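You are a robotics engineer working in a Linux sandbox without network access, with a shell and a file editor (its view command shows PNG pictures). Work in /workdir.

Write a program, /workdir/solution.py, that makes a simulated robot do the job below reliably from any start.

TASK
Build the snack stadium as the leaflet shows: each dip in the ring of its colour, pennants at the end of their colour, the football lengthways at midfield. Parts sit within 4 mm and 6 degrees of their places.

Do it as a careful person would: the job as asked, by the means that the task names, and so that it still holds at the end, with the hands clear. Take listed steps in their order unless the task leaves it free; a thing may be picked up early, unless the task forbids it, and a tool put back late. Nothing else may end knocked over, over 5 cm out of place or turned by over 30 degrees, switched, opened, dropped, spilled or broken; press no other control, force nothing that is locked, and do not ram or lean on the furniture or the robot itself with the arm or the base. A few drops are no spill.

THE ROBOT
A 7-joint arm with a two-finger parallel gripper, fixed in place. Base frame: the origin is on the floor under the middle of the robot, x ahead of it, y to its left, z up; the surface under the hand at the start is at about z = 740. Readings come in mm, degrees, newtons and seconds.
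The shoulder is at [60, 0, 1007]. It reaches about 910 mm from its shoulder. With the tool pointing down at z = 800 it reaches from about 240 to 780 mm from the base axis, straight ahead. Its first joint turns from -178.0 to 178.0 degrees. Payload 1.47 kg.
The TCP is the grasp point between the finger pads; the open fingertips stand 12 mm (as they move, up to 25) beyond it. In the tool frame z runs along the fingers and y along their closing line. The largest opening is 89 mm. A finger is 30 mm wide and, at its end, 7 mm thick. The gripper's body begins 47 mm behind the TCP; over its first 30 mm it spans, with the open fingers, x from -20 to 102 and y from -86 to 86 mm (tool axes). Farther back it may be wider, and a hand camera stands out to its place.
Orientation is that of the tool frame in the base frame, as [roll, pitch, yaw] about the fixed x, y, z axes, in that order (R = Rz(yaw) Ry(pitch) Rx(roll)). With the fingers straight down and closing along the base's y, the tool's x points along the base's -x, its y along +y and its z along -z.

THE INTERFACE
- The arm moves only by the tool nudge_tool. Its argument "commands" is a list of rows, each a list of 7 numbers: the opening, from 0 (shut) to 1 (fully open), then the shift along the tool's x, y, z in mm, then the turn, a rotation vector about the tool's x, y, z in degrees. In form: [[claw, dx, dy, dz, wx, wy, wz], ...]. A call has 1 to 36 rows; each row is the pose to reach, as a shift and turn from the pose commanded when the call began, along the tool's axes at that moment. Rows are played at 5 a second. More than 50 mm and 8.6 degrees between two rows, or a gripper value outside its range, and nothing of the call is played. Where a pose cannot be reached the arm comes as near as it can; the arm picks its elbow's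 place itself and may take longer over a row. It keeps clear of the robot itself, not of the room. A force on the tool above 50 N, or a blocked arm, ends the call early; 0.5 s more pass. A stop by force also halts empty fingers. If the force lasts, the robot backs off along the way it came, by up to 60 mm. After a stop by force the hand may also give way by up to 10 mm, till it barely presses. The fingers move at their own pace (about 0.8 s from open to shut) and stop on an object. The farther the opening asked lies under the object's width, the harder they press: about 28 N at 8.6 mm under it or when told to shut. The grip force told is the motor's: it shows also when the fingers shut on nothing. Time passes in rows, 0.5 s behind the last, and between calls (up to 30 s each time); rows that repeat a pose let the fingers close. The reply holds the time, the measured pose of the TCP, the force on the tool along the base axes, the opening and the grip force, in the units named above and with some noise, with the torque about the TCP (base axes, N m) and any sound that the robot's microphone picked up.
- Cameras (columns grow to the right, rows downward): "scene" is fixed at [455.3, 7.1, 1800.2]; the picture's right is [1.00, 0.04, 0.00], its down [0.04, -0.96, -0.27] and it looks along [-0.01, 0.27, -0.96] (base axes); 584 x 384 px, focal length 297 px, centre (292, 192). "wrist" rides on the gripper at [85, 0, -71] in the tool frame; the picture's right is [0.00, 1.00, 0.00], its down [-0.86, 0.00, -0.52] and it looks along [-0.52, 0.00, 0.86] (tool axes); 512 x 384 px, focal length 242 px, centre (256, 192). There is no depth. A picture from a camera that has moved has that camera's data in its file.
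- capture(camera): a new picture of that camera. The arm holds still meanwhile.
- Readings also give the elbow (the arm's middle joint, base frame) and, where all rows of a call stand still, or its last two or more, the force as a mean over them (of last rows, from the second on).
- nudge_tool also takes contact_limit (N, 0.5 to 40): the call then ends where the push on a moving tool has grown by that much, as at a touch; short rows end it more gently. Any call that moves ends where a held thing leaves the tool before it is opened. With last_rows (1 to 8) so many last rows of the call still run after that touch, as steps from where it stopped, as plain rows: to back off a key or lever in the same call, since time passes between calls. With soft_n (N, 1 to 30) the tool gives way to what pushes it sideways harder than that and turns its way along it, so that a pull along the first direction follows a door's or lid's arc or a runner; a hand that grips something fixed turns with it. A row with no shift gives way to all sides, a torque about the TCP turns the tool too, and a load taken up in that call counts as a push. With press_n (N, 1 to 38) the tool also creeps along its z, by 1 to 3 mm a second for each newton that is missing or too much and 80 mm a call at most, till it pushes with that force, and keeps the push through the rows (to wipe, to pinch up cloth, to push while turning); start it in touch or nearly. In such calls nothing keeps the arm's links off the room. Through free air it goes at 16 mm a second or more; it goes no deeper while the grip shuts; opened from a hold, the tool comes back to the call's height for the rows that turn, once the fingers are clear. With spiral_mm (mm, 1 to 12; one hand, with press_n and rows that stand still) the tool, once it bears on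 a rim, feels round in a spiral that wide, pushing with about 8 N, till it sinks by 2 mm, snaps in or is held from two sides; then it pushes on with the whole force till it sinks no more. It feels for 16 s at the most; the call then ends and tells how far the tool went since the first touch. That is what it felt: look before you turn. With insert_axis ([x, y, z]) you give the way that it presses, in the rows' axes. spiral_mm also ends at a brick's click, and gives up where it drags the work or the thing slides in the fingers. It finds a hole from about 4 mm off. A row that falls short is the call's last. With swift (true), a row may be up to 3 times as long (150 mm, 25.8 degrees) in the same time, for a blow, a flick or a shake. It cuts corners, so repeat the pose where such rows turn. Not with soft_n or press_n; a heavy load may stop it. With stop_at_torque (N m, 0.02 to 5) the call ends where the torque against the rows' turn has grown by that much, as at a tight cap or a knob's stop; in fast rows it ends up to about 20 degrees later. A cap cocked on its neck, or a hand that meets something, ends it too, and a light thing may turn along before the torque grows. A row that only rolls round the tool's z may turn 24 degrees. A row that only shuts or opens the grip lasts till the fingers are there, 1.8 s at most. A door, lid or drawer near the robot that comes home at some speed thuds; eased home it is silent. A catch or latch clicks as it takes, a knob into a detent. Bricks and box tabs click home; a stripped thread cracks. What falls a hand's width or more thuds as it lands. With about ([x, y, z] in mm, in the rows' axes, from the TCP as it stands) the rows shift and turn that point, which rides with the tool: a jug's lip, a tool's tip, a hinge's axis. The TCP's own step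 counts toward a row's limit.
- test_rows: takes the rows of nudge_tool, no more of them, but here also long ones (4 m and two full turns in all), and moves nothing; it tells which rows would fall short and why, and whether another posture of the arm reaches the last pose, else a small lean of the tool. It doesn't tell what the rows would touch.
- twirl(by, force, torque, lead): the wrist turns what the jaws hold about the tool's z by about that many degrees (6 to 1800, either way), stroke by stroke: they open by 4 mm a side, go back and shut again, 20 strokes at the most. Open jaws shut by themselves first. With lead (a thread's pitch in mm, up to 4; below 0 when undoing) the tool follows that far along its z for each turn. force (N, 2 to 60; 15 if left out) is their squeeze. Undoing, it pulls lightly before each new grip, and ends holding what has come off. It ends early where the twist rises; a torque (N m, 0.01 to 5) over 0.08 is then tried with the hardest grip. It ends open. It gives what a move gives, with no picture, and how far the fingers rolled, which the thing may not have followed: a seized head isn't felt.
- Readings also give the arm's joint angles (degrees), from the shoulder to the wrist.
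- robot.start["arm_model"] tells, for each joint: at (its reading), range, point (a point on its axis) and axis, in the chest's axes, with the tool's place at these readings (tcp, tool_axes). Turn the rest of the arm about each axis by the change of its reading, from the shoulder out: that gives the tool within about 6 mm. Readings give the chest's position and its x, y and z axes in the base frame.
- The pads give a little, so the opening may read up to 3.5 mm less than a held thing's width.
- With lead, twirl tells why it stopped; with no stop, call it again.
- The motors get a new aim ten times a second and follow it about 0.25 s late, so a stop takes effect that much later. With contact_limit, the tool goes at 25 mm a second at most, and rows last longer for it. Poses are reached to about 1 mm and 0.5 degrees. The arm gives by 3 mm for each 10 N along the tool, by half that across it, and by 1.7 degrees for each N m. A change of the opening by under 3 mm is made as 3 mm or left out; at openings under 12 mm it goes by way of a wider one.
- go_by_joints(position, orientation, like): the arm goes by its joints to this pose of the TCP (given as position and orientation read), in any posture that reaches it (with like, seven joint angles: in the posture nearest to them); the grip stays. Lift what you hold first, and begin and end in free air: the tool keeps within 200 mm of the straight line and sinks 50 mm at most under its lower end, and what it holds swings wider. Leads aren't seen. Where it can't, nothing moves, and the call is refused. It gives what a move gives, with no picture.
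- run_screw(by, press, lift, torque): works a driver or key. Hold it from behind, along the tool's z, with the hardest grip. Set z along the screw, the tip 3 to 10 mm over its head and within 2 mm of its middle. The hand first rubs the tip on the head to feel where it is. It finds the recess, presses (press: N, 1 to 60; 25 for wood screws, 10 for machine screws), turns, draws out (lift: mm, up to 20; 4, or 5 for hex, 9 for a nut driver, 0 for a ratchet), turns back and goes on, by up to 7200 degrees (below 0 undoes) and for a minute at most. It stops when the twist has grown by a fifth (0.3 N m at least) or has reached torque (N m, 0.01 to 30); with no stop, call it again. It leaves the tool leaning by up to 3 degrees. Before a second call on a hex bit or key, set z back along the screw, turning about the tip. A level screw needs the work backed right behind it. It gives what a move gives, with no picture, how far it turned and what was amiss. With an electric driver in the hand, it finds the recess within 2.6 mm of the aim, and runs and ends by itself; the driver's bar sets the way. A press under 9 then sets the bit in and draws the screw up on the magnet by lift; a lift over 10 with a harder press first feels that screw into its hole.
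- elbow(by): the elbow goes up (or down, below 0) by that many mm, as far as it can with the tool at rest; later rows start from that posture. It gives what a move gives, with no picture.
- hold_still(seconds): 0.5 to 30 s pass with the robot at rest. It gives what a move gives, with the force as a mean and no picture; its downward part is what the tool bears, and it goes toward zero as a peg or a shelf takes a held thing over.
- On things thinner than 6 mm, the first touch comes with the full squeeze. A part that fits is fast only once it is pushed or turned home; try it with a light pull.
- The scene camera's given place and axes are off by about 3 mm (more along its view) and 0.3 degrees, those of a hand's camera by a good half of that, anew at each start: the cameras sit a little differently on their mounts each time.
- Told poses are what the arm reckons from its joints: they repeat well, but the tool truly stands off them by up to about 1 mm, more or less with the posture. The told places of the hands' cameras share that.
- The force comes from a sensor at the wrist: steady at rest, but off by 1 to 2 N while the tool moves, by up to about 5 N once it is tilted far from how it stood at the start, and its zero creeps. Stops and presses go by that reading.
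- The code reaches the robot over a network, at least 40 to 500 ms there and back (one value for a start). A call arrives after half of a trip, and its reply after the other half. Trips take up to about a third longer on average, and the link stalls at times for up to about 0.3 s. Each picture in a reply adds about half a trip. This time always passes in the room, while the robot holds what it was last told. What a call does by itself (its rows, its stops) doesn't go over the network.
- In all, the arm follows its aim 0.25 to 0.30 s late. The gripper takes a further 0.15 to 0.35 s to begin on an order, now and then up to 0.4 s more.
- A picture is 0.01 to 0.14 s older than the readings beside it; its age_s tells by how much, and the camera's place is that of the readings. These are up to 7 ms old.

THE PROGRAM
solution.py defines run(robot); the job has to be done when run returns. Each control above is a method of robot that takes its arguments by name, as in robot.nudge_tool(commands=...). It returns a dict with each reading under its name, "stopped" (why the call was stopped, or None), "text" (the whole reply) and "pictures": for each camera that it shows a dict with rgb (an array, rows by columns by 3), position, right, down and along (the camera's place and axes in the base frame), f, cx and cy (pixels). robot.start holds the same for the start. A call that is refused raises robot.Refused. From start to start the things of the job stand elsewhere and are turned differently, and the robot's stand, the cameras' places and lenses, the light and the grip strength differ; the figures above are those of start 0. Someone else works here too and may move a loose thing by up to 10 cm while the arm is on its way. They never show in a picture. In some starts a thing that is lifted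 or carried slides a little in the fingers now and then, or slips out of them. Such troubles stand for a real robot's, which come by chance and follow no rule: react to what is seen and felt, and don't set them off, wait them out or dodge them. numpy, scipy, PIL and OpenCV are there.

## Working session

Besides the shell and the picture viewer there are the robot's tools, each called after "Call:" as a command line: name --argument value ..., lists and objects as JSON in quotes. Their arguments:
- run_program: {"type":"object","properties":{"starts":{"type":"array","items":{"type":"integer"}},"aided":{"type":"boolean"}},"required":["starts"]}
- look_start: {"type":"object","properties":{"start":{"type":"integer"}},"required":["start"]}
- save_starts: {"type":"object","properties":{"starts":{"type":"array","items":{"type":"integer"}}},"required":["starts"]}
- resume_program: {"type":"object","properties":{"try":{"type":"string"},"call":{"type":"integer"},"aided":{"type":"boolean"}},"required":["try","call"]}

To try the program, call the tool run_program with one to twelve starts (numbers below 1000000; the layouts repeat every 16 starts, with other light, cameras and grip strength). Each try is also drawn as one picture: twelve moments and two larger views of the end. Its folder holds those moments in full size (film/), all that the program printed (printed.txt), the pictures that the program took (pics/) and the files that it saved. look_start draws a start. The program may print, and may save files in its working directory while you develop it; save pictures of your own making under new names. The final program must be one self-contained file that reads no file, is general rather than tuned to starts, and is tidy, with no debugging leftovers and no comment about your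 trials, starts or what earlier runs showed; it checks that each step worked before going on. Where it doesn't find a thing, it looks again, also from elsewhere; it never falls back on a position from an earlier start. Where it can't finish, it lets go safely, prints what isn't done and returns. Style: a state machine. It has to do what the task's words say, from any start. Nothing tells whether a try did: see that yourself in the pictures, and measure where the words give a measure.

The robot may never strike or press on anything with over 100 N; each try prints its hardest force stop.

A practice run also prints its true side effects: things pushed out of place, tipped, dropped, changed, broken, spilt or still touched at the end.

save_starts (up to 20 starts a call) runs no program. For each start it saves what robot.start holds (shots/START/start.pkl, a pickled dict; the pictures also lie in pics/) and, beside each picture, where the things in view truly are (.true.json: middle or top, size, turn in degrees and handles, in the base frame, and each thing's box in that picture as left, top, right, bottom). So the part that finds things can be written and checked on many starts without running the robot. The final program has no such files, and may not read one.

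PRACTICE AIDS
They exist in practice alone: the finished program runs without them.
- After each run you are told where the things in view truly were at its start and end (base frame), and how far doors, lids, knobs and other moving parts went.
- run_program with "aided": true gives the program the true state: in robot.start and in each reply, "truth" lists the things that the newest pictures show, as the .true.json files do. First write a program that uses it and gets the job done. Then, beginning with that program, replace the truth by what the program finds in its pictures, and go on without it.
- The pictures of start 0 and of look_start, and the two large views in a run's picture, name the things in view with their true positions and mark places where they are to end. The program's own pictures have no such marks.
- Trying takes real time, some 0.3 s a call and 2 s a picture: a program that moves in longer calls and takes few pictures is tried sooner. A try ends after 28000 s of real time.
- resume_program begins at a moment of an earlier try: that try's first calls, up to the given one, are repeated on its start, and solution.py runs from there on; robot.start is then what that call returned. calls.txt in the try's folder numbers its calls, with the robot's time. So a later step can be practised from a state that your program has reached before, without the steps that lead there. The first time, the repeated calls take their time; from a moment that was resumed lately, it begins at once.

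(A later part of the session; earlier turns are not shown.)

```bash
cd /workdir && sed -n 1,330p src/h_job.py
```

```text
# ---------------------------------------------------------------- the job

OVER_ALL, CARRY_HEIGHT = 128.0, 40.0
ALL_ROUND = ((-100, (-5, 10)), (-45, (55, 42, -5)), (0, (-5, 10, 35)), (45, (55, 42, -5)), (100, (-5, 10)))
FROM_ABOVE = tuple((spin, (20, 35, 0)) for spin in (-100, -35, 35, 100))
MOST_ATTEMPTS = 8
MOST_MISHAPS = 20


class State(Enum):
    SURVEY = auto()
    CALIBRATE = auto()
    LOCATE = auto()
    CHOOSE = auto()
    UNWIND = auto()
    SEARCH = auto()
    EXAMINE = auto()
    APPROACH = auto()
    GRASP = auto()
    CARRY = auto()
    ALIGN = auto()
    INSERT = auto()
    RELEASE = auto()
    VERIFY = auto()
    RECOVER = auto()
    SET_DOWN = auto()
    INSPECT = auto()
    FINISH = auto()
    END = auto()


class Job:
    def __init__(self, robot):
        self.arm = Arm(robot)
        self.slots = leaflet_steps()
        scene = told_camera(robot.start["pictures"]["scene"])
        middle = apply(scene, (0, 0, (NOMINAL_TABLE - scene[2, 3]) / scene[2, 2]))
        self.world = World(self.slots, middle)
        self.plan = self.held = self.source = self.home = None
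        self.surveys = self.searches = self.inspections = self.mishaps = self.tries = 0
        self.calibrated, self.pictures, self.failed_picks, self.lain = False, [], [], []

    def work(self, state=State.UNWIND):
        while state is not State.END:
            try:
                state = getattr(self, state.name.lower())()
            except Exception as reason:
                print("Interrupted in {}: {}".format(state.name, reason))
                self.mishaps += 1
                if state in (State.APPROACH, State.GRASP):
                    self.failed_picks.append(self.pick_pose())
                state = State.RECOVER if self.mishaps < MOST_MISHAPS else State.FINISH if self.mishaps < MOST_MISHAPS + 3 else State.END
        self.report()

    # ---- helpers

    @property
    def at_home(self):
        return self.home is not None and max(gap(self.arm.aim, self.home)) < 10

    def open_slots(self):
        return [slot for slot in self.slots if not any(thing.slot is slot for thing in self.world.things)]

    def bulk(self):
        """Points on the hand and on what it holds, in the tool frame."""
        points = hand_shape(round(max(self.arm.claw, self.arm.opening))).skin
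        return points if self.held is None else np.r_[points, apply(self.held, self.plan.thing.shape.skin)]

    def terrain(self):
        return self.world.terrain(*([] if self.held is None else [self.plan.thing]))

    def headroom(self):
        """How high over the table to move: low with a load, unless something stands unseen."""
        return OVER_ALL if self.held is None or self.world.lost() else CARRY_HEIGHT

    def margin(self):
        return 8 + (0 if self.held is None else self.plan.thing.kind.sag)

    def above(self, T, terrain):
        """The pose, raised till hand and load are over everything."""
        points = apply(T, self.bulk())
        return raised(T, max(0, terrain.rise(points)[-1] + self.margin(), self.world.table + self.headroom() - points[:, 2].min()))

    def way_to(self, goal, over=None):
        terrain, lowest = self.terrain(), self.world.table + (over or self.headroom())
        return self.arm.route(self.arm.aim, self.above(goal, terrain), terrain, self.bulk(), lowest, self.margin(), 42 if self.held is None else 25)

    def travel(self, goal, over=None):
        self.arm.settle(self.way_to(goal, over))

    def lower(self, goal, touch=5):
        """Go straight to the goal where nothing should be in the way."""
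        if self.arm.play(straight(self.arm.aim, goal, 12), touch):
            raise Interrupted("something is in the way")
        self.arm.settle([goal])

    def view(self, point, spin, tilt, distance):
        """A tool pose from which the wrist camera sees the point clear of the fingers."""
        heading = bearing(point - self.arm.shoulder) + spin
        tool = flat(*point, heading) @ FLIP @ turn("y", tilt)
        return tool @ shift(*-self.arm.told_mount[:3, 3] - distance * unit(np.array([-0.4, 0, 0.92])))

    def look_around(self, point, distance, views=ALL_ROUND):
        """Pictures of the point from those of the views that the arm can take."""
        arm, pictures = self.arm, []
        arm.set_jaws(FULL_OPENING)
        for spin, tilts in sorted(views, reverse=bool(arm.polar(arm.aim)[3] > 0)):
            for tilt in tilts:
                way = self.way_to(self.view(point, spin, tilt, distance))
                if arm.slack(way[-1]) > 5 and arm.wrist_room(way[-1]) > 0 and arm.reaches(way):
                    arm.settle(way)
                    pictures.append(arm.look())
                    break
        return pictures

    def watch(self, picture, point):
        """Check the board and the loose things around the point; what is gone becomes lost."""
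        for thing in self.world.things:
            wanted = thing.at is not None and thing.base is None and thing.kind is not LEAFLET
            if wanted and not (self.held is not None and thing is self.plan.thing):
                near = norm(apply(thing.at, thing.shape.corners)[:, :2] - point[:2], axis=1).min() < 170
                if near and (thing is self.plan.thing or not self.world.unmoved(thing, [picture])):
                    if self.world.confirm(thing, [picture]) is False:
                        thing.lose()

    def pick_pose(self, plan=None):
        plan = plan or self.plan
        return plan.thing.seen @ plan.pick.turned @ plan.grip.tool @ plan.pick.lean

    def options(self, things, slots):
        """Plans in the order in which to try them: a part that has tumbled comes first, and what has been tried late."""
        arm, world = self.arm, self.world

        def cost(plan):
            failed = sum(max(gap(T, self.pick_pose(plan))) < 10 for T in self.failed_picks)
            futile = 0 if plan.rest is None else sum(plan.thing.shape.unlike(T, plan.rest) < 25 for T in self.lain + [plan.thing.at])
            return plan.cost + 3 * plan.slot.attempts + 6 * failed + 10 * futile

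        def ranked(*sources):
            return sorted(chain(*sources), key=cost)

        seats = {thing: [slot for slot in slots if slot.kind is thing.kind] for thing in things}
        for thing in things:
            if thing.tumbled:
                yield from ranked(plans(arm, world, thing, seats[thing]), islice(rightings(arm, world, thing, seats[thing]), 60))[:60]
        upright = [thing for thing in things if not thing.tumbled]
        yield from ranked(*(plans(arm, world, thing, seats[thing]) for thing in upright))[:25]
        for thing in upright:
            yield from ranked(islice(rightings(arm, world, thing, seats[thing]), 30))

    def feasible(self):
        """Whether the hand gets round the part at both ends of the plan, and the arm can follow."""
        arm, world, plan = self.arm, self.world, self.plan
        terrain, shape = world.terrain(plan.thing), plan.thing.shape
        pick, place = self.pick_pose(), self.target() @ plan.grip.tool
        if plan.grip.makeshift or plan.thing.tumbled:
            plan.pick.back = drawn_back(terrain, shape, plan.thing.at, pick, plan.pick.opening)
        if plan.grip.makeshift:
            plan.place.back = drawn_back(terrain, shape, self.target(), place, plan.place.opening)
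        if plan.pick.back is None or plan.place.back is None:
            return False
        hand, lowest = hand_shape(round(plan.pick.opening)).skin, world.table + OVER_ALL
        return arm.reaches(arm.route(arm.aim, pick, terrain, hand, lowest) + arm.route(pick, place, terrain, hand, lowest))

    def built_in(self, kind, point):
        """The part of this kind that sits nearest to the point."""
        placed = [thing for thing in self.world.things if thing.kind is kind and thing.slot]
        return min(placed, key=lambda thing: norm(thing.at[:2, 3] - point[:2]))

    def bearers(self):
        """The parts that are to take the held one."""
        kind, seat = self.plan.slot.kind, self.world.board.at @ self.plan.slot.seat
        if kind in WALLS:
            return [self.built_in(TOWER, apply(seat, (x, 0, 0))) for x in (-130, 130)]
        if kind is SCOREBOARD:
            return [self.built_in(LONG_WALL, seat[:3, 3])]
        return [self.built_in(TOWER, seat[:3, 3])] if kind in PENNANTS.values() else []

    def target(self):
        """Where the held part is to end, going by where its bearers really stand."""
        if self.plan.rest is not None:
            return self.plan.rest @ self.plan.place.turned
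        kind, seat = self.plan.slot.kind, self.world.board.at @ self.plan.slot.seat
        bearers = [inv(seat) @ thing.at for thing in self.bearers()]
        if kind in WALLS:
            a, b = (min(apply(T, circle(11, TOWER_HEIGHT, n=4)), key=lambda p: abs(p[0])) for T in bearers)
            seat = seat @ flat(*(a + b)[:2] / 2, 0, bearing(b - a))
        elif kind is SCOREBOARD:
            seat = seat @ shift(0, apply(bearers[0], (0, 0, WALL_HEIGHT))[1], 0)
        elif bearers:
            seat = seat @ shift(*apply(bearers[0], (0, 0, TOWER_HEIGHT))[:2], 0)
        return seat @ self.plan.place.turned

    def place_pose(self, height=0.0):
        return raised(self.target(), height) @ inv(self.held)

    def misplacement(self, thing, slot):
        """How far (mm, degrees) the thing's middle is from where it should be."""
        seat, middle = self.world.board.at @ slot.seat, thing.shape.middle
        turns = thing.kind.turns if thing.kind.period else [turn("z", bearing((inv(seat) @ thing.at)[:3, 0]))]
        return min((gap(seat @ turned @ middle, thing.at @ middle) for turned in turns), key=lambda errors: errors[1])

    def book(self, thing):
        """Count the thing as built in if it sits in an open seat."""
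        for slot in self.open_slots():
            distance, angle = self.misplacement(thing, slot)
            if slot.kind is thing.kind and distance < thing.kind.tolerance and angle < 4:
                thing.put(thing.at, self.world.board)
                thing.slot = slot

    def gripping(self):
        return abs(self.arm.opening - self.plan.grip.width) < 3 + 1.5 * self.plan.grip.makeshift

    def check_grip(self):
        if not self.gripping():
            raise Interrupted("the {} is not in the hand".format(self.plan.thing.kind.name))

    def measure_held(self, picture):
        """Correct the part's place in the hand where it has slid or twisted. A wall, seen edge on, shows only a long slide."""
        kind, expected = self.plan.thing.kind, picture.tool @ self.held
        if kind in WALLS:
            frame = pose(apply(picture.tool, PADS), expected[:3, :3])
            found = fit(kind.shape, expected, [picture], (0.3, 1, 15, 0.1, 0.1, 1), frame=frame, reaches=(3, 2, 1.5, 1.5, 1, 1))
            slide = (inv(expected) @ found.at)[2, 3]
            if slide < -13 and not self.plan.grip.makeshift:
                self.held = self.held @ shift(0, 0, slide + 3)
        elif self.tries == 0:
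            highest = (7 if kind in DIPS.values() else 1) - (self.plan.grip.tool @ self.held)[2, 3]
            frame, sunk = shift(*expected[:3, 3]), seek(kind.shape, expected, [picture], raised(scatter(z=15), highest - 15))
            kept, slid = (fit(kind.shape, start, [picture], (0.4, 0.4, z, 0.2, 0.2, kind.wobble), frame=frame, reaches=(2.5, 1.5, 1.5))
                          for start, z in ((expected, 0.4), (sunk, 1.5)))
            has_slid = slid.support > max(kept.support + 0.08, 0.35) and abs(slid.at[2, 3] - expected[2, 3]) > 2.5
            step = untwist(inv(expected) @ (slid if has_slid else kept).at)
            self.held = self.held @ flat(0, 0, step[2] * has_slid, step[5] * (abs(step[5]) > 1.5))
        if self.plan.grip.makeshift or self.tries and kind not in WALLS:
            kept, found = (fit(kind.shape, picture.tool @ self.held, [picture], spread, frame=picture.tool @ shift(*PADS))
                           for spread in ((0.1,) * 6, (1.5, 0.4, 1.5, 1, 5, 1)))
            self.held = inv(picture.tool) @ found.at if found.support > max(0.5, kept.support + 0.03) else self.held
        self.plan.thing.put(picture.tool @ self.held)

    def feel_for_floor(self):
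        """Bring the fingertips as low beside a thin part as what it lies on allows."""
        arm = self.arm
        arm.set_jaws(self.plan.grip.width + 5)
        arm.play(straight(arm.aim, raised(arm.aim, -5), 1.5) + [raised(arm.aim, -5)] * 2, touch=2.5)
        arm.play([raised(arm.aim, 1.6)] * 3)

    def give_up_part(self):
        """Turn the plan into one that returns the held part to where it was taken from."""
        plan = self.plan
        plan.rest, plan.place, self.tries = self.source @ inv(plan.pick.turned), plan.pick, 0
        return State.CARRY

    # ---- states

    def survey(self):
        """Look the whole table over, from other places each time, for whatever is lost."""
        arm, world = self.arm, self.world
        self.surveys += 1
        offset = (0, 9, -9)[self.surveys % 3 - 1]
        side = np.sign(arm.polar(arm.aim)[0] - bearing(world.middle - arm.shoulder))
        stations = [(450, 33, 415, a) for a in (40, 13, -13, -40)] + [(640, 33, 415, a) for a in (-46, -23)]
        stations += [(805, 62, 525, -12), (640, 33, 415, 0), (805, 62, 525, 12), (640, 33, 415, 23), (640, 33, 415, 46)]
        arm.set_jaws(FULL_OPENING)
        self.pictures = []
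        for radius, tilt, distance, azimuth in stations:
            spot = flat(*arm.shoulder[:2], world.table, bearing(world.middle - arm.shoulder) + side * azimuth + offset)
            way = self.way_to(self.view(apply(spot, (radius, 0, 0)), 0, tilt, distance), over=275)
            if arm.reaches(way):
                arm.settle(way)
                self.pictures.append(arm.look())
        if not self.pictures:
            raise Interrupted("no view of the table can be reached")
        if self.calibrated:
            return State.LOCATE
        gains = white_balance(self.pictures)
        arm.gains = arm.gains * gains
        for picture in self.pictures:
            picture.image *= gains
        world.find([thing for thing in world.lost() if thing.kind in (BOARD, LEAFLET)], self.pictures, world.middle, 600)
        return State.CHOOSE if world.board.at is None else State.CALIBRATE

    def calibrate(self):
        """Learn the wrist camera's true mount and the table's plane from views of the board."""
        arm, world = self.arm, self.world
        pictures, fits = [], []
        for spin, tilt, distance in ((-130, 0, 255), (-45, 22, 225), (45, 0, 255), (130, 22, 225), (0, 10, 225)):
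            self.travel(self.view(apply(world.board.at, (0, 0, DECK)), spin, tilt, distance))
            pictures.append(arm.look())
            rough, _ = world.measure(world.board, world.board.at, pictures[-1:], (5, 5, 5, 1, 1, 2))
            fits.append(world.measure(world.board, rough.at, pictures[-1:], (5, 5, 5, 1, 1, 2))[0])
            if fits[-1].support < 0.5:
                self.world = World(self.slots, world.middle)
                return State.CHOOSE
        arm.mount, world.ground = calibrate(pictures, fits)
        world.board.put(world.ground)
        self.pictures += pictures
        for picture in self.pictures:
            picture.camera = picture.camera @ arm.mount
        self.calibrated = True
        return State.LOCATE

    def locate(self):
        """Find in the survey's pictures whatever is lost."""
        world = self.world
        for thing in world.things:
            if thing.at is not None and thing.base is None and world.confirm(thing, self.pictures) is False:
                thing.lose()
        world.find(world.lost(), self.pictures, world.middle, 600)
        for thing in world.lost():
            thing.misses += 1
            if thing.kind.grips and world.board.at is not None and (self.lain or thing.misses > 2):
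                found = world.hunt(thing, self.pictures, world.middle, 250)
                if found is not None:
                    thing.put(found, unsure=True)
        return State.CHOOSE

    def search(self):
        """Look for a lost thing around where it was, standing or lying."""
        world = self.world
        self.searches += 1
        thing = next(thing for thing in world.lost() if thing.last_seen is not None)
        point = np.r_[thing.centre[:2], world.table]
        pictures = self.look_around(point, 330)
        before, thing.last_seen = thing.last_seen, None
        if not pictures:
            return State.CHOOSE
        world.find(world.lost(), pictures, point, 150 + norm(thing.shape.corners, axis=1).max())
        for spread in (70, 170) if thing.kind.grips else ():
            found = world.hunt(thing, pictures, point, spread, before if thing.at is None else thing.at)
```

```bash
cd /workdir && sed -n 330,641p src/h_job.py
```

```text
            found = world.hunt(thing, pictures, point, spread, before if thing.at is None else thing.at)
            if found is not None:
                thing.put(found, unsure=True)
                break
        return State.CHOOSE

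    def examine(self):
        """Look closely, also at its ends, how a part lies that was found again or put down by the way."""
        world = self.world
        thing = next(thing for thing in world.things if thing.unsure)
        views, heading = list(ALL_ROUND), bearing(thing.at[:3, 2]) - bearing(thing.centre - self.arm.shoulder)
        for spin in (wrap(heading), wrap(heading + 180)) if thing.tumbled and thing.kind is TOWER else ():
            views.append((spin, (-20, -8)) if abs(spin) < 110 else (wrap(spin + 180), (64, 52)))
        pictures = self.look_around(thing.centre, 300 if thing.kind in WALLS else 240, views)
        found, paint = world.measure(thing, thing.at, pictures, (2, 2, 2, 0.3, 0.3, 3))
        off = min(self.misplacement(thing, slot)[0] for slot in self.slots if slot.kind is thing.kind)
        clear, fair = found.support > 0.65, found.support > 0.42 and paint > 0.3
        seated = clear and off < 8 or fair and off < thing.kind.tolerance
        at = found.at if seated else world.hunt(thing, pictures, thing.centre, 25, thing.at)
        if at is None and fair and off < 8:
            at = found.at
        if at is None:
            thing.lose()
        else:
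            thing.put(at)
            self.book(thing)
        return State.CHOOSE

    def choose(self):
        """Take the next open seat of the leaflet's first unfinished step, and a part and grip for it."""
        world = self.world
        if self.arm.wound and not self.at_home:
            return State.UNWIND
        if not self.calibrated:
            return State.SURVEY if self.surveys < 4 else State.FINISH
        if any(thing.unsure for thing in world.things) and world.board.at is not None:
            return State.EXAMINE
        if any(thing.last_seen is not None for thing in world.lost()):
            return State.SEARCH if self.searches < 20 else State.FINISH
        if any(thing.misses < 3 for thing in world.lost()):
            return State.SURVEY
        if world.board.at is None:
            return State.FINISH
        waiting = self.open_slots()
        if not waiting:
            return State.INSPECT
        slots = [slot for slot in waiting if slot.step == waiting[0].step and slot.attempts < MOST_ATTEMPTS]
        things = [thing for thing in world.things
                  if thing.at is not None and thing.slot is None and any(slot.kind is thing.kind for slot in slots)]
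        for self.plan in self.options(things, slots):
            if self.feasible():
                return State.APPROACH
        if any(thing.kind is slot.kind and thing.misses < 5 for thing in world.lost() for slot in slots):
            return State.SURVEY
        return State.FINISH if self.at_home else State.UNWIND

    def unwind(self):
        """Bring the arm into its plain posture, high over the table, from where it reaches the most."""
        arm = self.arm
        self.home = arm.unpolar(np.r_[arm.polar(arm.aim)[0], 400, self.world.table + 340, 0, 0, 0])
        with suppress(Interrupted):
            arm.play(self.way_to(self.home, over=220))
        arm.straighten(self.home)
        return State.CHOOSE

    def approach(self):
        """Come down around the part in stages, and look at each whether all is still as it was."""
        arm, world, plan = self.arm, self.world, self.plan
        arm.claw, back = plan.pick.opening, shift(0, 0, -plan.pick.back)
        top = apply(plan.thing.at, plan.thing.shape.corners)[:, 2].max()
        low = top + 15 - apply(self.pick_pose() @ back, self.bulk())[:, 2].min()
        self.travel(self.pick_pose() @ back)
        if level(arm.aim) and arm.joints[5] < 10:
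            raise Interrupted("the wrist would hang too low")
        for stage in [(low, back)] + [(0, back)] * bool(plan.pick.back) + [(0, np.eye(4)), None]:
            self.watch(arm.look(), plan.thing.at[:3, 3])
            if any(thing.last_seen is not None for thing in world.lost()):
                self.failed_picks += [self.pick_pose()] * (plan.thing.at is None)
                return self.withdraw()
            if stage is not None:
                if crowding(world.terrain(plan.thing), raised(self.pick_pose(), 0.5), plan.grip, plan.pick.opening) == np.inf:
                    plan.slot.attempts += 0.25
                    return self.withdraw()
                self.lower(raised(self.pick_pose(), stage[0]) @ stage[1])
        distance, angle = gap(arm.at, self.pick_pose())
        if distance > 4 or angle > 5:
            plan.slot.attempts += 0.25
            return self.withdraw()
        return State.GRASP

    def withdraw(self):
        """Draw the open hand back out of a pick that it can't rise from."""
        depth = self.plan.pick.back + (inv(self.pick_pose()) @ self.arm.aim)[2, 3]
        if self.plan.pick.back and 1 < depth and gap(self.arm.aim, self.pick_pose())[0] < self.plan.pick.back:
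            self.arm.settle(straight(self.arm.aim, self.arm.aim @ shift(0, 0, -depth), 12))
        return State.CHOOSE

    def grasp(self):
        arm, plan = self.arm, self.plan
        plan.slot.attempts += 0.5 if plan.grip.makeshift else 1
        self.source = plan.thing.at @ plan.pick.turned
        self.lain.append(plan.thing.at)
        if plan.thing.kind in WALLS and plan.grip.width > 50:
            self.feel_for_floor()
        offset = apply(inv(arm.at), apply(self.source, plan.grip.tool[:3, 3]))
        self.held = shift(offset[0], 0, offset[2]) @ inv(plan.grip.tool)
        arm.set_jaws(max(0, plan.grip.width - plan.thing.kind.squeeze))
        self.check_grip()
        self.tries = 0
        offset = (inv(self.target()) @ self.source)[:3, 3]
        seated = plan.rest is None and norm(offset[:2]) < 3 and offset[2] < plan.thing.kind.entry - 3
        if seated and plan.thing.kind in (GOAL, TOWER, *WALLS):
            return State.INSERT
        if arm.play(straight(arm.aim, raised(arm.aim, 30), 10), touch=5):
            self.failed_picks.append(self.pick_pose())
            self.give_up_part()
            return State.SET_DOWN
        self.check_grip()
        return State.CARRY

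    def carry(self):
        self.travel(self.place_pose())
        self.check_grip()
        return State.ALIGN if self.plan.rest is None else State.SET_DOWN

    def align(self):
        """Measure part and seat in one picture, first from high up and then from just over the seat."""
        arm, world, kind = self.arm, self.world, self.plan.thing.kind
        for height in (kind.entry + (30 if kind in WALLS else 12), None):
            picture = arm.look()
            self.measure_held(picture)
            if world.confirm(world.board, [picture]) is False:
                return self.give_up_part()
            for thing in self.bearers():
                world.confirm(thing, [picture])
            if height is not None:
                self.lower(self.place_pose(height))
                self.check_grip()
        return State.INSERT

    def start_wall(self):
        """Feed the end under the camera into its slot, push it home there, and tip the other end into its own.

        An end that lands on its tower shows in the torque, and the wall's place in the hand is corrected by it.
        """
        arm, kind, seat = self.arm, self.plan.thing.kind, self.target()
        half = kind.shape.corners[:, 0].max()

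        def tool(near, far, along, end=1, sway=0.0):
            pitch, yaw = np.degrees(np.array([far - near, end * sway]) / (2 * half))
            wall = seat @ shift(along, sway / 2, kind.entry + (near + far) / 2) @ turn("z", yaw) @ turn("y", pitch)
            return wall @ inv(self.held)

        stages = [((16, 30, -2), (-6, 8, -2), 1), ((-6, 8, 0.5), (-6, -6, 1.1), -1), ((-6, -6, 0.3), (-14, -14, 0.3), -1)]
        arm.settle(straight(arm.aim, tool(*stages[0][0]), 5))
        free = np.r_[arm.force, arm.torque]
        sways = min(1 + 0.3 * self.tries, 2.2) * np.sin(np.arange(26) * np.pi / 3) * (np.arange(26) < 18)
        for start, goal, end in stages:
            way = [tool(*place, end, sway) for place, sway in zip(np.linspace(start, goal, len(sways)), sways)]
            jammed = arm.play(straight(arm.aim, way[0], 1) + way + way[-1:], touch=7)
            force, torque = (np.r_[arm.force, arm.torque] - free).reshape(2, 3) @ seat[:3, :3]
            if jammed:
                self.held = self.held @ shift(2, 0, 0)
                return False
            if abs(torque[1]) > 0.2 and force[2] > 1.3:
                end = -np.sign(torque[1])
                corner, pads = apply(inv(seat) @ arm.at @ self.held, (end * half, 0, 0)), apply(inv(self.held), PADS)
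                pivot = np.degrees((corner[2] - kind.entry + 0.5) / (corner[0] - pads[0]))
                self.held = self.held @ about(pads, turn("y", pivot)) @ shift(2.5 * end, 0, 0)
                return False
        return True

    def height_over(self, seat):
        return (self.arm.at @ self.held - seat)[2, 3]

    def entered(self, seat, depth):
        """Whether the held part is over the seat and lower than depth."""
        x, y, z = (inv(seat) @ self.arm.at @ self.held)[:3, 3]
        return z < depth and np.hypot(x, y) < 8

    def feel_in(self, seat, entry):
        """Set the part down lightly on spots ever farther round the aim, till it sinks in. An early touch shows that it has slid."""
        arm = self.arm
        heading = bearing(np.cross(UP, arm.aim[:3, 1]))
        for k in [0, *range(6 * self.tries - 5, 6 * self.tries + 1)]:
            spot = apply(turn("z", heading), apply(turn("z", 137.5 * k), (np.sqrt(k), 0, 0)) * (1.1, 0.75, 0))
            lifted = raised(arm.aim, max(0, entry + 6 - self.height_over(seat)))
            arm.settle(straight(arm.aim, lifted, 5) + straight(lifted, shift(*spot) @ raised(seat, entry + 6) @ inv(self.held), 5))
            arm.press(6, 2)
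            self.check_grip()
            if self.height_over(seat) < entry - 4:
                return self.entered(seat, entry)
            if self.height_over(seat) > entry + 1.5:
                self.held = inv(arm.at) @ raised(arm.at @ self.held, entry - self.height_over(seat))
        return False

    def press_home(self, seat):
        for newtons in (8, 12, 18):
            self.arm.press(newtons, 1.5 + max(0, self.height_over(seat)) / 14)
            self.check_grip()
            if self.height_over(seat) < 3:
                break
        self.arm.press(3, 1.6)

    def insert(self):
        """Put the part into its seat; where it won't go in, lift it and aim anew."""
        arm, kind, seat = self.arm, self.plan.thing.kind, self.target()
        self.tries += 1
        if kind.entry < 10:
            arm.play(straight(arm.aim, self.place_pose(-2), 6), kind.press)
            arm.rest()
            self.check_grip()
        elif self.entered(seat, kind.entry) or (self.start_wall() if kind in WALLS else self.feel_in(seat, kind.entry)):
            self.press_home(seat)
        if self.entered(seat, np.clip(kind.entry - 5, 2.5, 24)):
            return State.RELEASE
        if arm.play(straight(arm.aim, raised(arm.aim, kind.entry + 22 - self.height_over(seat)), 8), touch=5 + arm.force[2].clip(0)):
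            return State.RELEASE
        return State.ALIGN if self.tries < 5 else self.give_up_part()

    def let_go(self):
        """Open the hand and draw it up clear of the part."""
        arm, thing, stance = self.arm, self.plan.thing, self.plan.place
        thing.put(arm.at @ self.held, unsure=True)
        self.held = None
        arm.set_jaws(stance.opening)
        top, clear = apply(thing.at, thing.shape.corners)[:, 2].max(), arm.aim @ shift(0, 0, -stance.back)
        arm.settle(straight(arm.aim, clear, 10) + straight(clear, raised(clear, max(0, top + 30 - apply(clear, self.bulk())[:, 2].min())), 15))

    def release(self):
        self.let_go()
        return State.VERIFY

    def verify(self):
        """Look whether the part stands where it should, or else where it was let go; if not, it remains to be examined."""
        world, thing = self.world, self.plan.thing
        picture = self.arm.look()
        world.confirm(world.board, [picture])
        found, paint = world.measure(thing, self.target(), [picture], (2, 2, 0.5, 0.3, 0.3, 3))
        if found.support < 0.7:
            other = world.measure(thing, thing.at, [picture], (2, 2, 2, 0.3, 0.3, 3))
            found, paint = other if other[0].support > found.support + 0.15 else (found, paint)
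        if found.support > (0.75 if thing.kind in WALLS or paint < 0.25 else 0.6):
            thing.put(found.at, world.board)
            self.book(thing)
        return State.CHOOSE

    def set_down(self):
        """Lower the held part onto its resting place till it is borne."""
        arm, rest = self.arm, self.target()
        for height in (35, 10):
            self.measure_held(arm.look())
            if self.height_over(rest) > height and arm.play(straight(arm.aim, self.place_pose(height), 12) + [self.place_pose(height)] * 3, 4):
                break
        else:
            arm.play(straight(arm.aim, self.place_pose(-5), 3), 2.5)
        if self.height_over(rest) > 5 and rest[2, 2] > 0.99:
            self.press_home(rest)
        self.let_go()
        return State.CHOOSE

    def recover(self):
        """Back away upward, and carry on with the part if it is still in the hand."""
        arm = self.arm
        arm.rest()
        if self.held is not None and not self.gripping():
            self.plan.thing.put(arm.at @ self.held)
            self.plan.thing.lose()
            self.held = None
            arm.set_jaws(self.plan.pick.opening)
        if self.held is None and self.plan is not None and self.plan.thing.seen is not None:
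            self.withdraw()
        arm.settle(straight(arm.aim, self.above(arm.aim, self.terrain()), 15))
        if self.held is None:
            return State.CHOOSE
        self.tries += 1
        return State.CARRY if self.tries < 3 else self.give_up_part()

    def inspect(self):
        """Look the finished stadium over from all sides; a part that seems out of place is examined and done again."""
        world = self.world
        self.inspections += 1
        pictures = self.look_around(apply(world.board.at, (0, 0, DECK)), 330, FROM_ABOVE)
        world.confirm(world.board, pictures)
        for thing in world.things:
            if thing.slot:
                found, paint = world.measure(thing, thing.at, pictures, (2, 2, 1, 0.3, 0.3, 3))
                thing.put(found.at, world.board)
                distance, angle = self.misplacement(thing, thing.slot)
                if found.count > 40 and found.support < (0.35 if paint > 0.3 else 0.5) or distance > 1.4 * thing.kind.tolerance or angle > 5.5:
                    thing.slot, thing.unsure = None, True
        return State.CHOOSE if self.open_slots() and self.inspections < 3 else State.FINISH

    def finish(self):
        """Put down what is still in the hand, and lift the hand clear."""
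        arm = self.arm
        if self.held is not None:
            lowest = apply(arm.aim, self.bulk())[:, 2].min()
            arm.play(straight(arm.aim, raised(arm.aim, self.world.table - lowest), 6), 3)
            self.let_go()
        arm.settle(straight(arm.aim, self.above(arm.aim, self.terrain())))
        return State.END

    def report(self):
        for slot in self.open_slots():
            print("Not done:", slot)
        if not self.open_slots():
            print("The snack stadium is built.")


def run(robot):
    Job(robot).work()
```

```bash
cd /workdir && cat src/g_plan.py src/d_parts.py
```

```text
# ---------------------------------------------------------------- choosing a grip

FACINGS = [turn("y", angle) @ turn("z", spin) for angle in range(0, 360, 15) for spin in (0, 180)]


@dataclass
class Stance:
    """How the hand stands to a thing: which of the thing's like sides it faces, its lean, and its opening."""
    cost: float
    turned: np.ndarray
    lean: np.ndarray
    opening: float
    back: float = 0             # how far the open hand has to draw back along its fingers before it can rise


@dataclass
class Plan:
    cost: float
    thing: Thing
    slot: Slot
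    grip: Grip
    pick: Stance
    place: Stance
    rest: np.ndarray = None     # where the part is to be put down, if not in its seat


def level(tool):
    return tool[2, 2] > -0.1


def hand_rise(terrain, tool, opening):
    """How far the hand would have to rise to keep each margin. A level hand is only used with the wrist bulging upward."""
    points = apply(tool, hand_shape(round(opening)).skin)
    if level(tool):
        points[-len(WRIST):, 2] = points[-len(WRIST):, 2].clip(tool[2, 3] - 55)
    return terrain.rise(points)


def crowding(terrain, tool, grip, opening):
    """The cost of having the hand here, both open and shut; infinite where it would touch something."""
    rise = np.max([hand_rise(terrain, tool, w) for w in (opening, grip.width)], 0)
    return np.inf if rise[0] > 0 else 4.0 * (rise[1] > 0) + 1.0 * (rise[2] > 0)


def slant(tool):
    """The cost of holding the hand this far from upright."""
    degrees = np.degrees(np.arccos(np.clip(-tool[2, 2], -1, 1)))
    return 0.004 * max(0, degrees - 35) ** 2 if degrees < 94 else np.inf


def stances(arm, terrain, at, turns, grip, leans=(0,)):
    """The two best ways to have this grip on a thing at this pose, which may be turned in any of these ways."""
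    options = []
    for turned in turns:
        for angle in leans if slant(at @ turned @ grip.tool) < np.inf else ():
            lean = about(PADS, turn("x", angle))
            tool = at @ turned @ grip.tool @ lean
            slack = min(arm.slack(tool), arm.slack(shift(0, 0, 130) @ tool))
            if level(tool) and tool[:2, 2] @ unit(tool[:2, 3] - arm.shoulder[:2]) > 0.45:
                break
            if slack < 8:
                continue
            _, radius, _, spin, *_ = arm.polar(tool)
            if abs(spin) < 170 and arm.wrist_room(tool) > -40:
                cost = slant(tool) + 0.6 * abs(angle) + 0.08 * max(0, 35 - slack) + 0.05 * max(0, -arm.wrist_room(tool))
                cost += 0.004 * abs(spin) + 0.08 * max(0, abs(spin) - np.interp(radius, [200, 320], [40, 125]))
                openings = [min(grip.width + room + 0.6 * abs(angle), FULL_OPENING) for room in (20, 14, 9)]
                options.append(min((Stance(cost + 0.8 * i + crowding(terrain, tool, grip, opening), turned, lean, opening)
                                    for i, opening in enumerate(openings)), key=lambda stance: stance.cost))
            break
    return sorted((stance for stance in options if stance.cost < np.inf), key=lambda stance: stance.cost)[:2]


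def grazes(shape, held, opening, margin):
    """Whether the hand comes this near to a part that stands so in the tool frame."""
    return hand_shape(round(opening)).depth(apply(held, shape.skin)).max() > -margin


def drawn_back(terrain, shape, at, tool, opening):
    """How far the open hand has to draw back along its fingers before it can rise clear of the part; None if it can't."""
    for back in range(0, 90, 8):
        T = tool @ shift(0, 0, -back)
        if grazes(shape, inv(T) @ at, opening, 1) or hand_rise(terrain, T, opening)[0] > 0:
            return None
        if not any(grazes(shape, inv(raised(T, mm)) @ at, opening, 3) for mm in range(8, 200, 6)):
            return back
    return None


def plans(arm, world, thing, slots):
    """Ways to take the thing to one of the slots with one of its own grips."""
    terrain, kind = world.terrain(thing), thing.kind
    for grip in kind.grips:
        picks = stances(arm, terrain, thing.at, kind.turns, grip, (0, 4, -4, 8, -8, 12, -12, 16, -16))
        for slot in slots if picks else ():
            for pick, place in product(picks, stances(arm, terrain, world.board.at @ slot.seat, kind.turns, grip)):
                yield Plan(grip.cost + pick.cost + place.cost, thing, slot, grip, pick, place)


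def makeshift_grips(terrain, thing):
    """Every pinch from every side, with as much of the pads on the part as the fingertips' room allows."""
    for turned, pinch in product(thing.kind.turns, thing.kind.pinches):
        at, tip = thing.at @ turned, fingertip(pinch.width)
        slope, tips = abs((at @ pinch.line)[2, 1]), lattice([-15, 15], np.outer((1, -1), pinch.width / 2 + np.array([0, 7])).ravel(), [tip])
        for facing in FACINGS if slope < 0.65 else ():
            rising, skew = (at @ pinch.line @ facing)[2, :3], pinch.skew * facing[2, :3] * np.sign(facing[2, 2])
            for share in (0, 0.4, 0.65, 0.8, 0.9) if rising[2] < -0.25 else ():
                tool = pinch.line @ facing @ shift(*skew) @ shift(15 * share * np.clip(4 * rising[0], -1, 1), 0, 11 * (1 - share) - tip)
                if terrain.rise(apply(at @ tool, tips))[0] <= 0:
                    yield turned, Grip(tool, pinch.width, pinch.cost + 10 * slope + 4 * share, True)


def perches(arm, world, terrain, kind, slots):
    """A wall can be laid across a tower's top, where a level hand gets at both its faces beside the tower."""
    onward = sorted(((grip.cost + place.cost, grip) for grip, slot in product(kind.grips, slots) if abs(grip.tool[0, 3]) > 26
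                     for place in stances(arm, terrain, world.board.at @ slot.seat, kind.turns, grip)[:1]), key=lambda pair: pair[0])
    distinct = list({grip: cost for cost, grip in reversed(onward)}.items())[:-9:-1]
    for _, lying in ON_FACE:
        places = []
        for (x, y), yaw, along in product(CORNERS, range(0, 360, 18), (10, -10)):
            at = world.board.at @ flat(x, y, DECK + TOWER_HEIGHT + 4, yaw) @ shift(along, 0, 0) @ lying @ inv(kind.shape.middle)
            if terrain.rise(apply(raised(at, 2), kind.shape.skin))[0] <= 0:
                costs = (cost + pick.cost for grip, cost in distinct for pick in stances(arm, terrain, at, kind.turns, grip))
                places += [(0.7 * cost, at, None) for cost in islice(costs, 1)]
        yield 0, places


def resting_places(arm, world, terrain, kind, slots):
    """Groups of (cost, pose, slot) in which a part may be put down; each comes with the regrips that it leaves to do."""
    if kind in WALLS:
        yield from perches(arm, world, terrain, kind, slots)
    if kind in PENNANTS.values():
        yield 0, [(3.0 * bool(yaw), world.board.at @ slot.seat @ turn("z", yaw), slot) for slot in slots for yaw in range(0, 360, 20)]
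    spots = world.free_spots(terrain, arm.shoulder)
    for regrips, lying in kind.rests:
        lying = lying @ inv(kind.shape.middle)
        poses = [(cost, world.level(flat(*spot, 0, yaw), -apply(lying, kind.shape.corners)[:, 2].min()) @ lying)
                 for cost, spot in spots for yaw in range(0, 360, 30)]
        yield regrips, [(cost + 4 * max(0, at[:2, 2] @ unit(at[:2, 3] - arm.shoulder[:2])), at, None) for cost, at in poses]


def rightings(arm, world, thing, slots):
    """Ways to take a part that lies anyhow, and to put it down so that it is nearer to standing; the likeliest come first."""
    terrain, kind, freshest = world.terrain(thing), thing.kind, min(slots, key=lambda slot: slot.attempts)
    groups = [(regrips, [place for place in places if terrain.rise(apply(raised(place[1], 2), kind.shape.skin))[0] <= 0 or place[2]])
              for regrips, places in resting_places(arm, world, terrain, kind, slots)]
    options = [(8 + 12 * regrips + grip.cost + 5 * abs((places[0][1] @ grip.tool)[2, 1]), turned, grip, places)
               for turned, grip in makeshift_grips(terrain, thing) for regrips, places in groups if places]
    options = [(cost + slant(thing.at @ turned @ grip.tool) + slant(places[0][1] @ grip.tool), cost, turned, grip, places)
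               for cost, turned, grip, places in options]
    for guess, cost, turned, grip, places in sorted(options, key=lambda option: option[0]):
        lowest = apply(places[0][1] @ grip.tool, hand_shape(round(grip.width)).corners)[:, 2].min()
        picks = stances(arm, terrain, thing.at, [turned], grip) if guess < np.inf and lowest > world.table + 1 else []
        from_camera = norm(apply(inv(grip.tool), kind.shape.skin) - arm.told_mount[:3, 3], axis=1).min()
        if picks and from_camera > 22 and not grazes(kind.shape, inv(grip.tool), grip.width + 4, 0.5):
            found = []
            for extra, at, slot in places:
                seat = at if slot is None else world.board.at @ slot.seat
                found += [Plan(cost + picks[0].cost + extra + place.cost, thing, slot or freshest, grip, picks[0], place, None if slot else at)
                          for place in stances(arm, terrain, seat, [inv(seat) @ at], grip)]
            yield from sorted(found, key=lambda plan: plan.cost)[:3]
# ---------------------------------------------------------------- parts and their places

FLIP = turn("x", 180)
PADS = (0, 0, 12)


@dataclass(eq=False)
class Grip:
    tool: np.ndarray
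    width: float
    cost: float
    makeshift: bool = False


@dataclass(eq=False)
class Pinch:
    """A spot of a part that may come between the pads, however it lies. Line has its y along the closing line."""
    line: np.ndarray
    width: float
    cost: float
    skew: float = 0             # how far along the line's z the two touched spots lie off it


def grips(width, heights, tilts, yaws=(0,), xs=(0,), cost=0.0):
    """Grips from above, the preferred values first. Tilt raises the camera's side about the closing line."""
    return [Grip(turn("z", yaw) @ shift(x, 0, height) @ FLIP @ about(PADS, turn("y", tilt)), width,
                 cost + 0.7 * i + 0.6 * j + 0.3 * k + 1.5 * n)
            for i, height in enumerate(heights) for j, tilt in enumerate(tilts)
            for k, x in enumerate(xs) for n, yaw in enumerate(yaws)]


def pinches(width, lines, zs, xs=(0,), ys=(0,), cost=0.0):
    return [Pinch(shift(*point) @ line, width, cost + 0.3 * i) for line in lines for i, point in enumerate(lattice(xs, ys, zs))]


def wall_pinches():
    """By its faces, by its long edges, or across those edges at a slant."""
    slanted = [Pinch(shift(0, 0, WALL_HEIGHT / 2) @ turn("x", 90 + side * np.degrees(roll)), WALL_HEIGHT * np.cos(roll) + 6 * np.sin(roll),
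                     6 * roll, WALL_HEIGHT / 2 * np.sin(roll) - 3 * np.cos(roll)) for roll in (0.3, 0.5) for side in (1, -1)]
    return pinches(6, [ACROSS_Y], (47, 11, 53, 5)) + pinches(WALL_HEIGHT, [ACROSS_Z], [WALL_HEIGHT / 2]) + slanted


@dataclass(eq=False)
class Kind:
    name: str
    shape: Shape
    period: int                 # it looks the same after this turn; 0 for a round thing
    cell: float = 2             # the grid on which it is searched
    evidence: float = 1         # how much of the usual evidence it takes to find it
    stands: float = 0           # height of its foot over the table as it is supplied
    grips: list = field(default_factory=list)
    pinches: list = field(default_factory=list)
    rests: tuple = ()           # ways to lay it on the table, each with the regrips still needed to stand it up
    entry: float = 0            # how far over its seat it first meets what takes it
    squeeze: float = 12         # how far under its width the jaws are asked to shut
    press: float = 6            # the push that counts as a touch
    wobble: float = 0.3         # how freely it turns about the upright between the pads
    sag: float = 15             # room to leave under it on the way, in case it slides in the fingers
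    tolerance: float = 3.5      # how far off its place it may seem and still be left

    @property
    def turns(self):
        return [turn("z", angle) for angle in range(0, 360, self.period or 15)]

    @property
    def twins(self):
        """Turns that leave its outline as it is, so that only its marks tell them apart."""
        if self is FOOTBALL:
            return [about((0, 0, FOOTBALL_AXIS), turn("x", angle)) for angle in range(0, 360, 6)]
        return [np.eye(4)] + [about(self.shape.middle[:3, 3], FLIP)] * bool(self.shape.marks)


TILTS = (0, 10, 20, 28, 35, 42, -10, -20)
ACROSS_X, ACROSS_Y, ACROSS_Z = turn("z", 90), np.eye(4), turn("x", 90)
UPRIGHT = ((0, np.eye(4)),)
ON_SIDE = ((1, turn("y", 90)), (1, turn("y", -90)))
ON_FACE = ((2, turn("x", 90)), (2, turn("x", -90)))

BOARD = Kind("board", board_shape(), 360, cell=8)
LEAFLET = Kind("leaflet", leaflet_shape(), 100, cell=8, evidence=0.7)       # it stands facing the robot, give or take 50 degrees
HOLDER = Kind("pennant holder", holder_shape(), 180, cell=3)
RACK_BAY = rack_bay_shape()
DIPS = {colour: Kind(colour + " dip", dip_shape(colour), 0, entry=6, squeeze=5, press=4, sag=0,
                     grips=grips(50, (35, 39), (0, 10, 20, 30, -10)), rests=UPRIGHT + ON_SIDE,
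                     pinches=pinches(49, [ACROSS_Y], (27, 22)) + pinches(35.5, [ACROSS_Z], [18], cost=2)) for colour in RINGS}
GOAL = Kind("goal post", goal_shape(), 180, entry=12.4, rests=UPRIGHT + ON_SIDE + ((1.3, turn("x", 73)),),
            grips=grips(12, (72, 78), TILTS, yaws=(90,)) + grips(64, (80, 88), TILTS, cost=5),
            pinches=pinches(9, [ACROSS_Y, ACROSS_X], (36, 30, 42)) + pinches(28, [ACROSS_Y, ACROSS_X], [12], cost=1)
            + pinches(64, [ACROSS_Y], [65], xs=(3, -3), cost=1) + pinches(12, [ACROSS_X], [65], cost=1))
FOOTBALL = Kind("football", football_shape(), 180, evidence=1.6, entry=1, squeeze=5.4, press=3, wobble=2, sag=0, tolerance=2.3,
                grips=grips(43.4, (29, 32), (0, 10, 20, 30, -10)),
                rests=[(abs(roll) / 60, turn("x", roll)) for roll in (0, 60, -60, 120, -120)],
                pinches=pinches(43.4, [turn("x", roll) for roll in range(0, 180, 10)], [FOOTBALL_AXIS]))
TOWER = Kind("tower", tower_shape(), 90, entry=30.3, grips=grips(36, (66, 73), TILTS), rests=UPRIGHT + ON_SIDE,
             pinches=pinches(36, [ACROSS_Y], (45, 30, 58, 17)) + pinches(75, [ACROSS_Z], [37.5], cost=2))
LONG_WALL = Kind("long wall", wall_shape(137.6), 180, cell=3, stands=8, entry=TOWER_HEIGHT, sag=24, rests=ON_FACE, pinches=wall_pinches(),
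                 grips=grips(6, (54, 58, 62, 66), (22, 15, 30, 5, 42, -15, -25), xs=(20, 12))
                 + grips(6, (58, 62, 66), (15, 22, 5, 30), xs=(36,), cost=3))
SHORT_WALL = Kind("short wall", wall_shape(97.6), 180, cell=3, stands=8, entry=TOWER_HEIGHT, sag=20, rests=ON_FACE, pinches=wall_pinches(),
                  grips=grips(6, (54, 58, 62, 65), (8, 15, 0, 25, 40, -15, -25), xs=(15, 20, 26, 33))
                  + grips(6, (56, 62), (35, 25, 45), xs=(-30, -42), cost=7) + grips(6, (56, 62), (-15, -25), xs=(42,), cost=7))
SCOREBOARD = Kind("scoreboard", scoreboard_shape(), 180, entry=14, tolerance=2.3, grips=grips(22, (50, 56), TILTS),
                  rests=UPRIGHT + ON_SIDE + ON_FACE,
                  pinches=pinches(22, [ACROSS_Y], (36, 24), xs=(0, 20, -20)) + pinches(54, [ACROSS_Z], [27], xs=(0, 15, -15)))
PENNANTS = {colour: Kind(colour + " pennant", pennant_shape(colour), 360, stands=6, entry=25, wobble=4, tolerance=4,
                         grips=grips(12.2, (79, 85), TILTS, yaws=(0, 180)), rests=ON_FACE,
                         pinches=pinches(12, [turn("z", roll) for roll in range(0, 180, 6)], (50, 44, 38, 70, 25)))
            for colour in ("blue", "orange")}
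WALLS = (LONG_WALL, SHORT_WALL)


@dataclass(eq=False)
class Slot:
    step: int
    kind: Kind
    seat: np.ndarray
    attempts: int = 0

    def __str__(self):
        return "the {} at ({:.0f}, {:.0f}) on the board".format(self.kind.name, *self.seat[:2, 3])


def leaflet_steps():
    """Every part's seat on the board, whose x runs from the blue end to the orange one, in the leaflet's order."""
    slots = [Slot(2, DIPS[colour], shift(x, y, DECK + 0.5)) for colour, (x, y) in RINGS.items()]
    slots += [Slot(3, GOAL, shift(x, y, DECK + 0.5)) for x, y in GOAL_PEGS]
    slots += [Slot(4, FOOTBALL, shift(0, 0, DECK + 0.5))]
    slots += [Slot(5, TOWER, shift(x, y, DECK)) for x, y in CORNERS]
    slots += [Slot(6, LONG_WALL, shift(0, y, DECK)) for y in (110, -110)]
    slots += [Slot(6, SHORT_WALL, flat(x, 0, DECK, 90)) for x in (150, -150)]
    slots += [Slot(7, SCOREBOARD, shift(0, 110, DECK + WALL_HEIGHT - SCOREBOARD.entry))]
    for x, y in CORNERS:
        kind = PENNANTS["orange" if x > 0 else "blue"]
        slots.append(Slot(8, kind, flat(x, y, DECK + TOWER_HEIGHT - kind.entry, 0 if x > 0 else 180)))
    return slots
```

```bash
cd /workdir && sed -n 370,413p runs/055_start77/calls.txt | tr '\n' ';'; ls runs/055_start77/pics | tail -50 | grep png
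```

```text
370 804.5 s nudge_tool;371 806.1 s nudge_tool;372 806.4 s capture;373 808.6 s nudge_tool;374 815.0 s nudge_tool;375 822.0 s nudge_tool;376 828.6 s nudge_tool;377 835.2 s nudge_tool;378 838.0 s nudge_tool;379 840.4 s nudge_tool;380 842.4 s nudge_tool;381 845.4 s nudge_tool;382 845.7 s capture;383 849.7 s test_rows;384 855.6 s nudge_tool;385 855.8 s capture;386 858.8 s nudge_tool;387 860.4 s nudge_tool;388 860.6 s capture;389 863.4 s nudge_tool;390 865.0 s nudge_tool;391 865.3 s capture;392 867.7 s nudge_tool;393 869.8 s nudge_tool;394 873.8 s nudge_tool;395 875.2 s nudge_tool;396 877.2 s nudge_tool;397 879.8 s nudge_tool;398 882.5 s nudge_tool;399 882.8 s test_rows;400 887.8 s nudge_tool;401 888.0 s capture;402 888.5 s test_rows;403 893.7 s nudge_tool;404 893.9 s capture;405 894.4 s test_rows;406 899.2 s nudge_tool;407 899.5 s capture;408 899.9 s test_rows;409 904.9 s nudge_tool;410 905.2 s capture;411 905.6 s test_rows;412 910.8 s nudge_tool;413 911.1 s capture;403_wrist.png
406_wrist.png
409_wrist.png
413_wrist.png
417_wrist.png
428_wrist.png
431_wrist.png
434_wrist.png
437_wrist.png
447_wrist.png
451_wrist.png
454_wrist.png
457_wrist.png
460_wrist.png
464_wrist.png
467_wrist.png
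470_wrist.png
474_wrist.png
477_wrist.png
480_wrist.png
483_wrist.png
486_wrist.png
490_wrist.png
493_wrist.png
503_wrist.png
```

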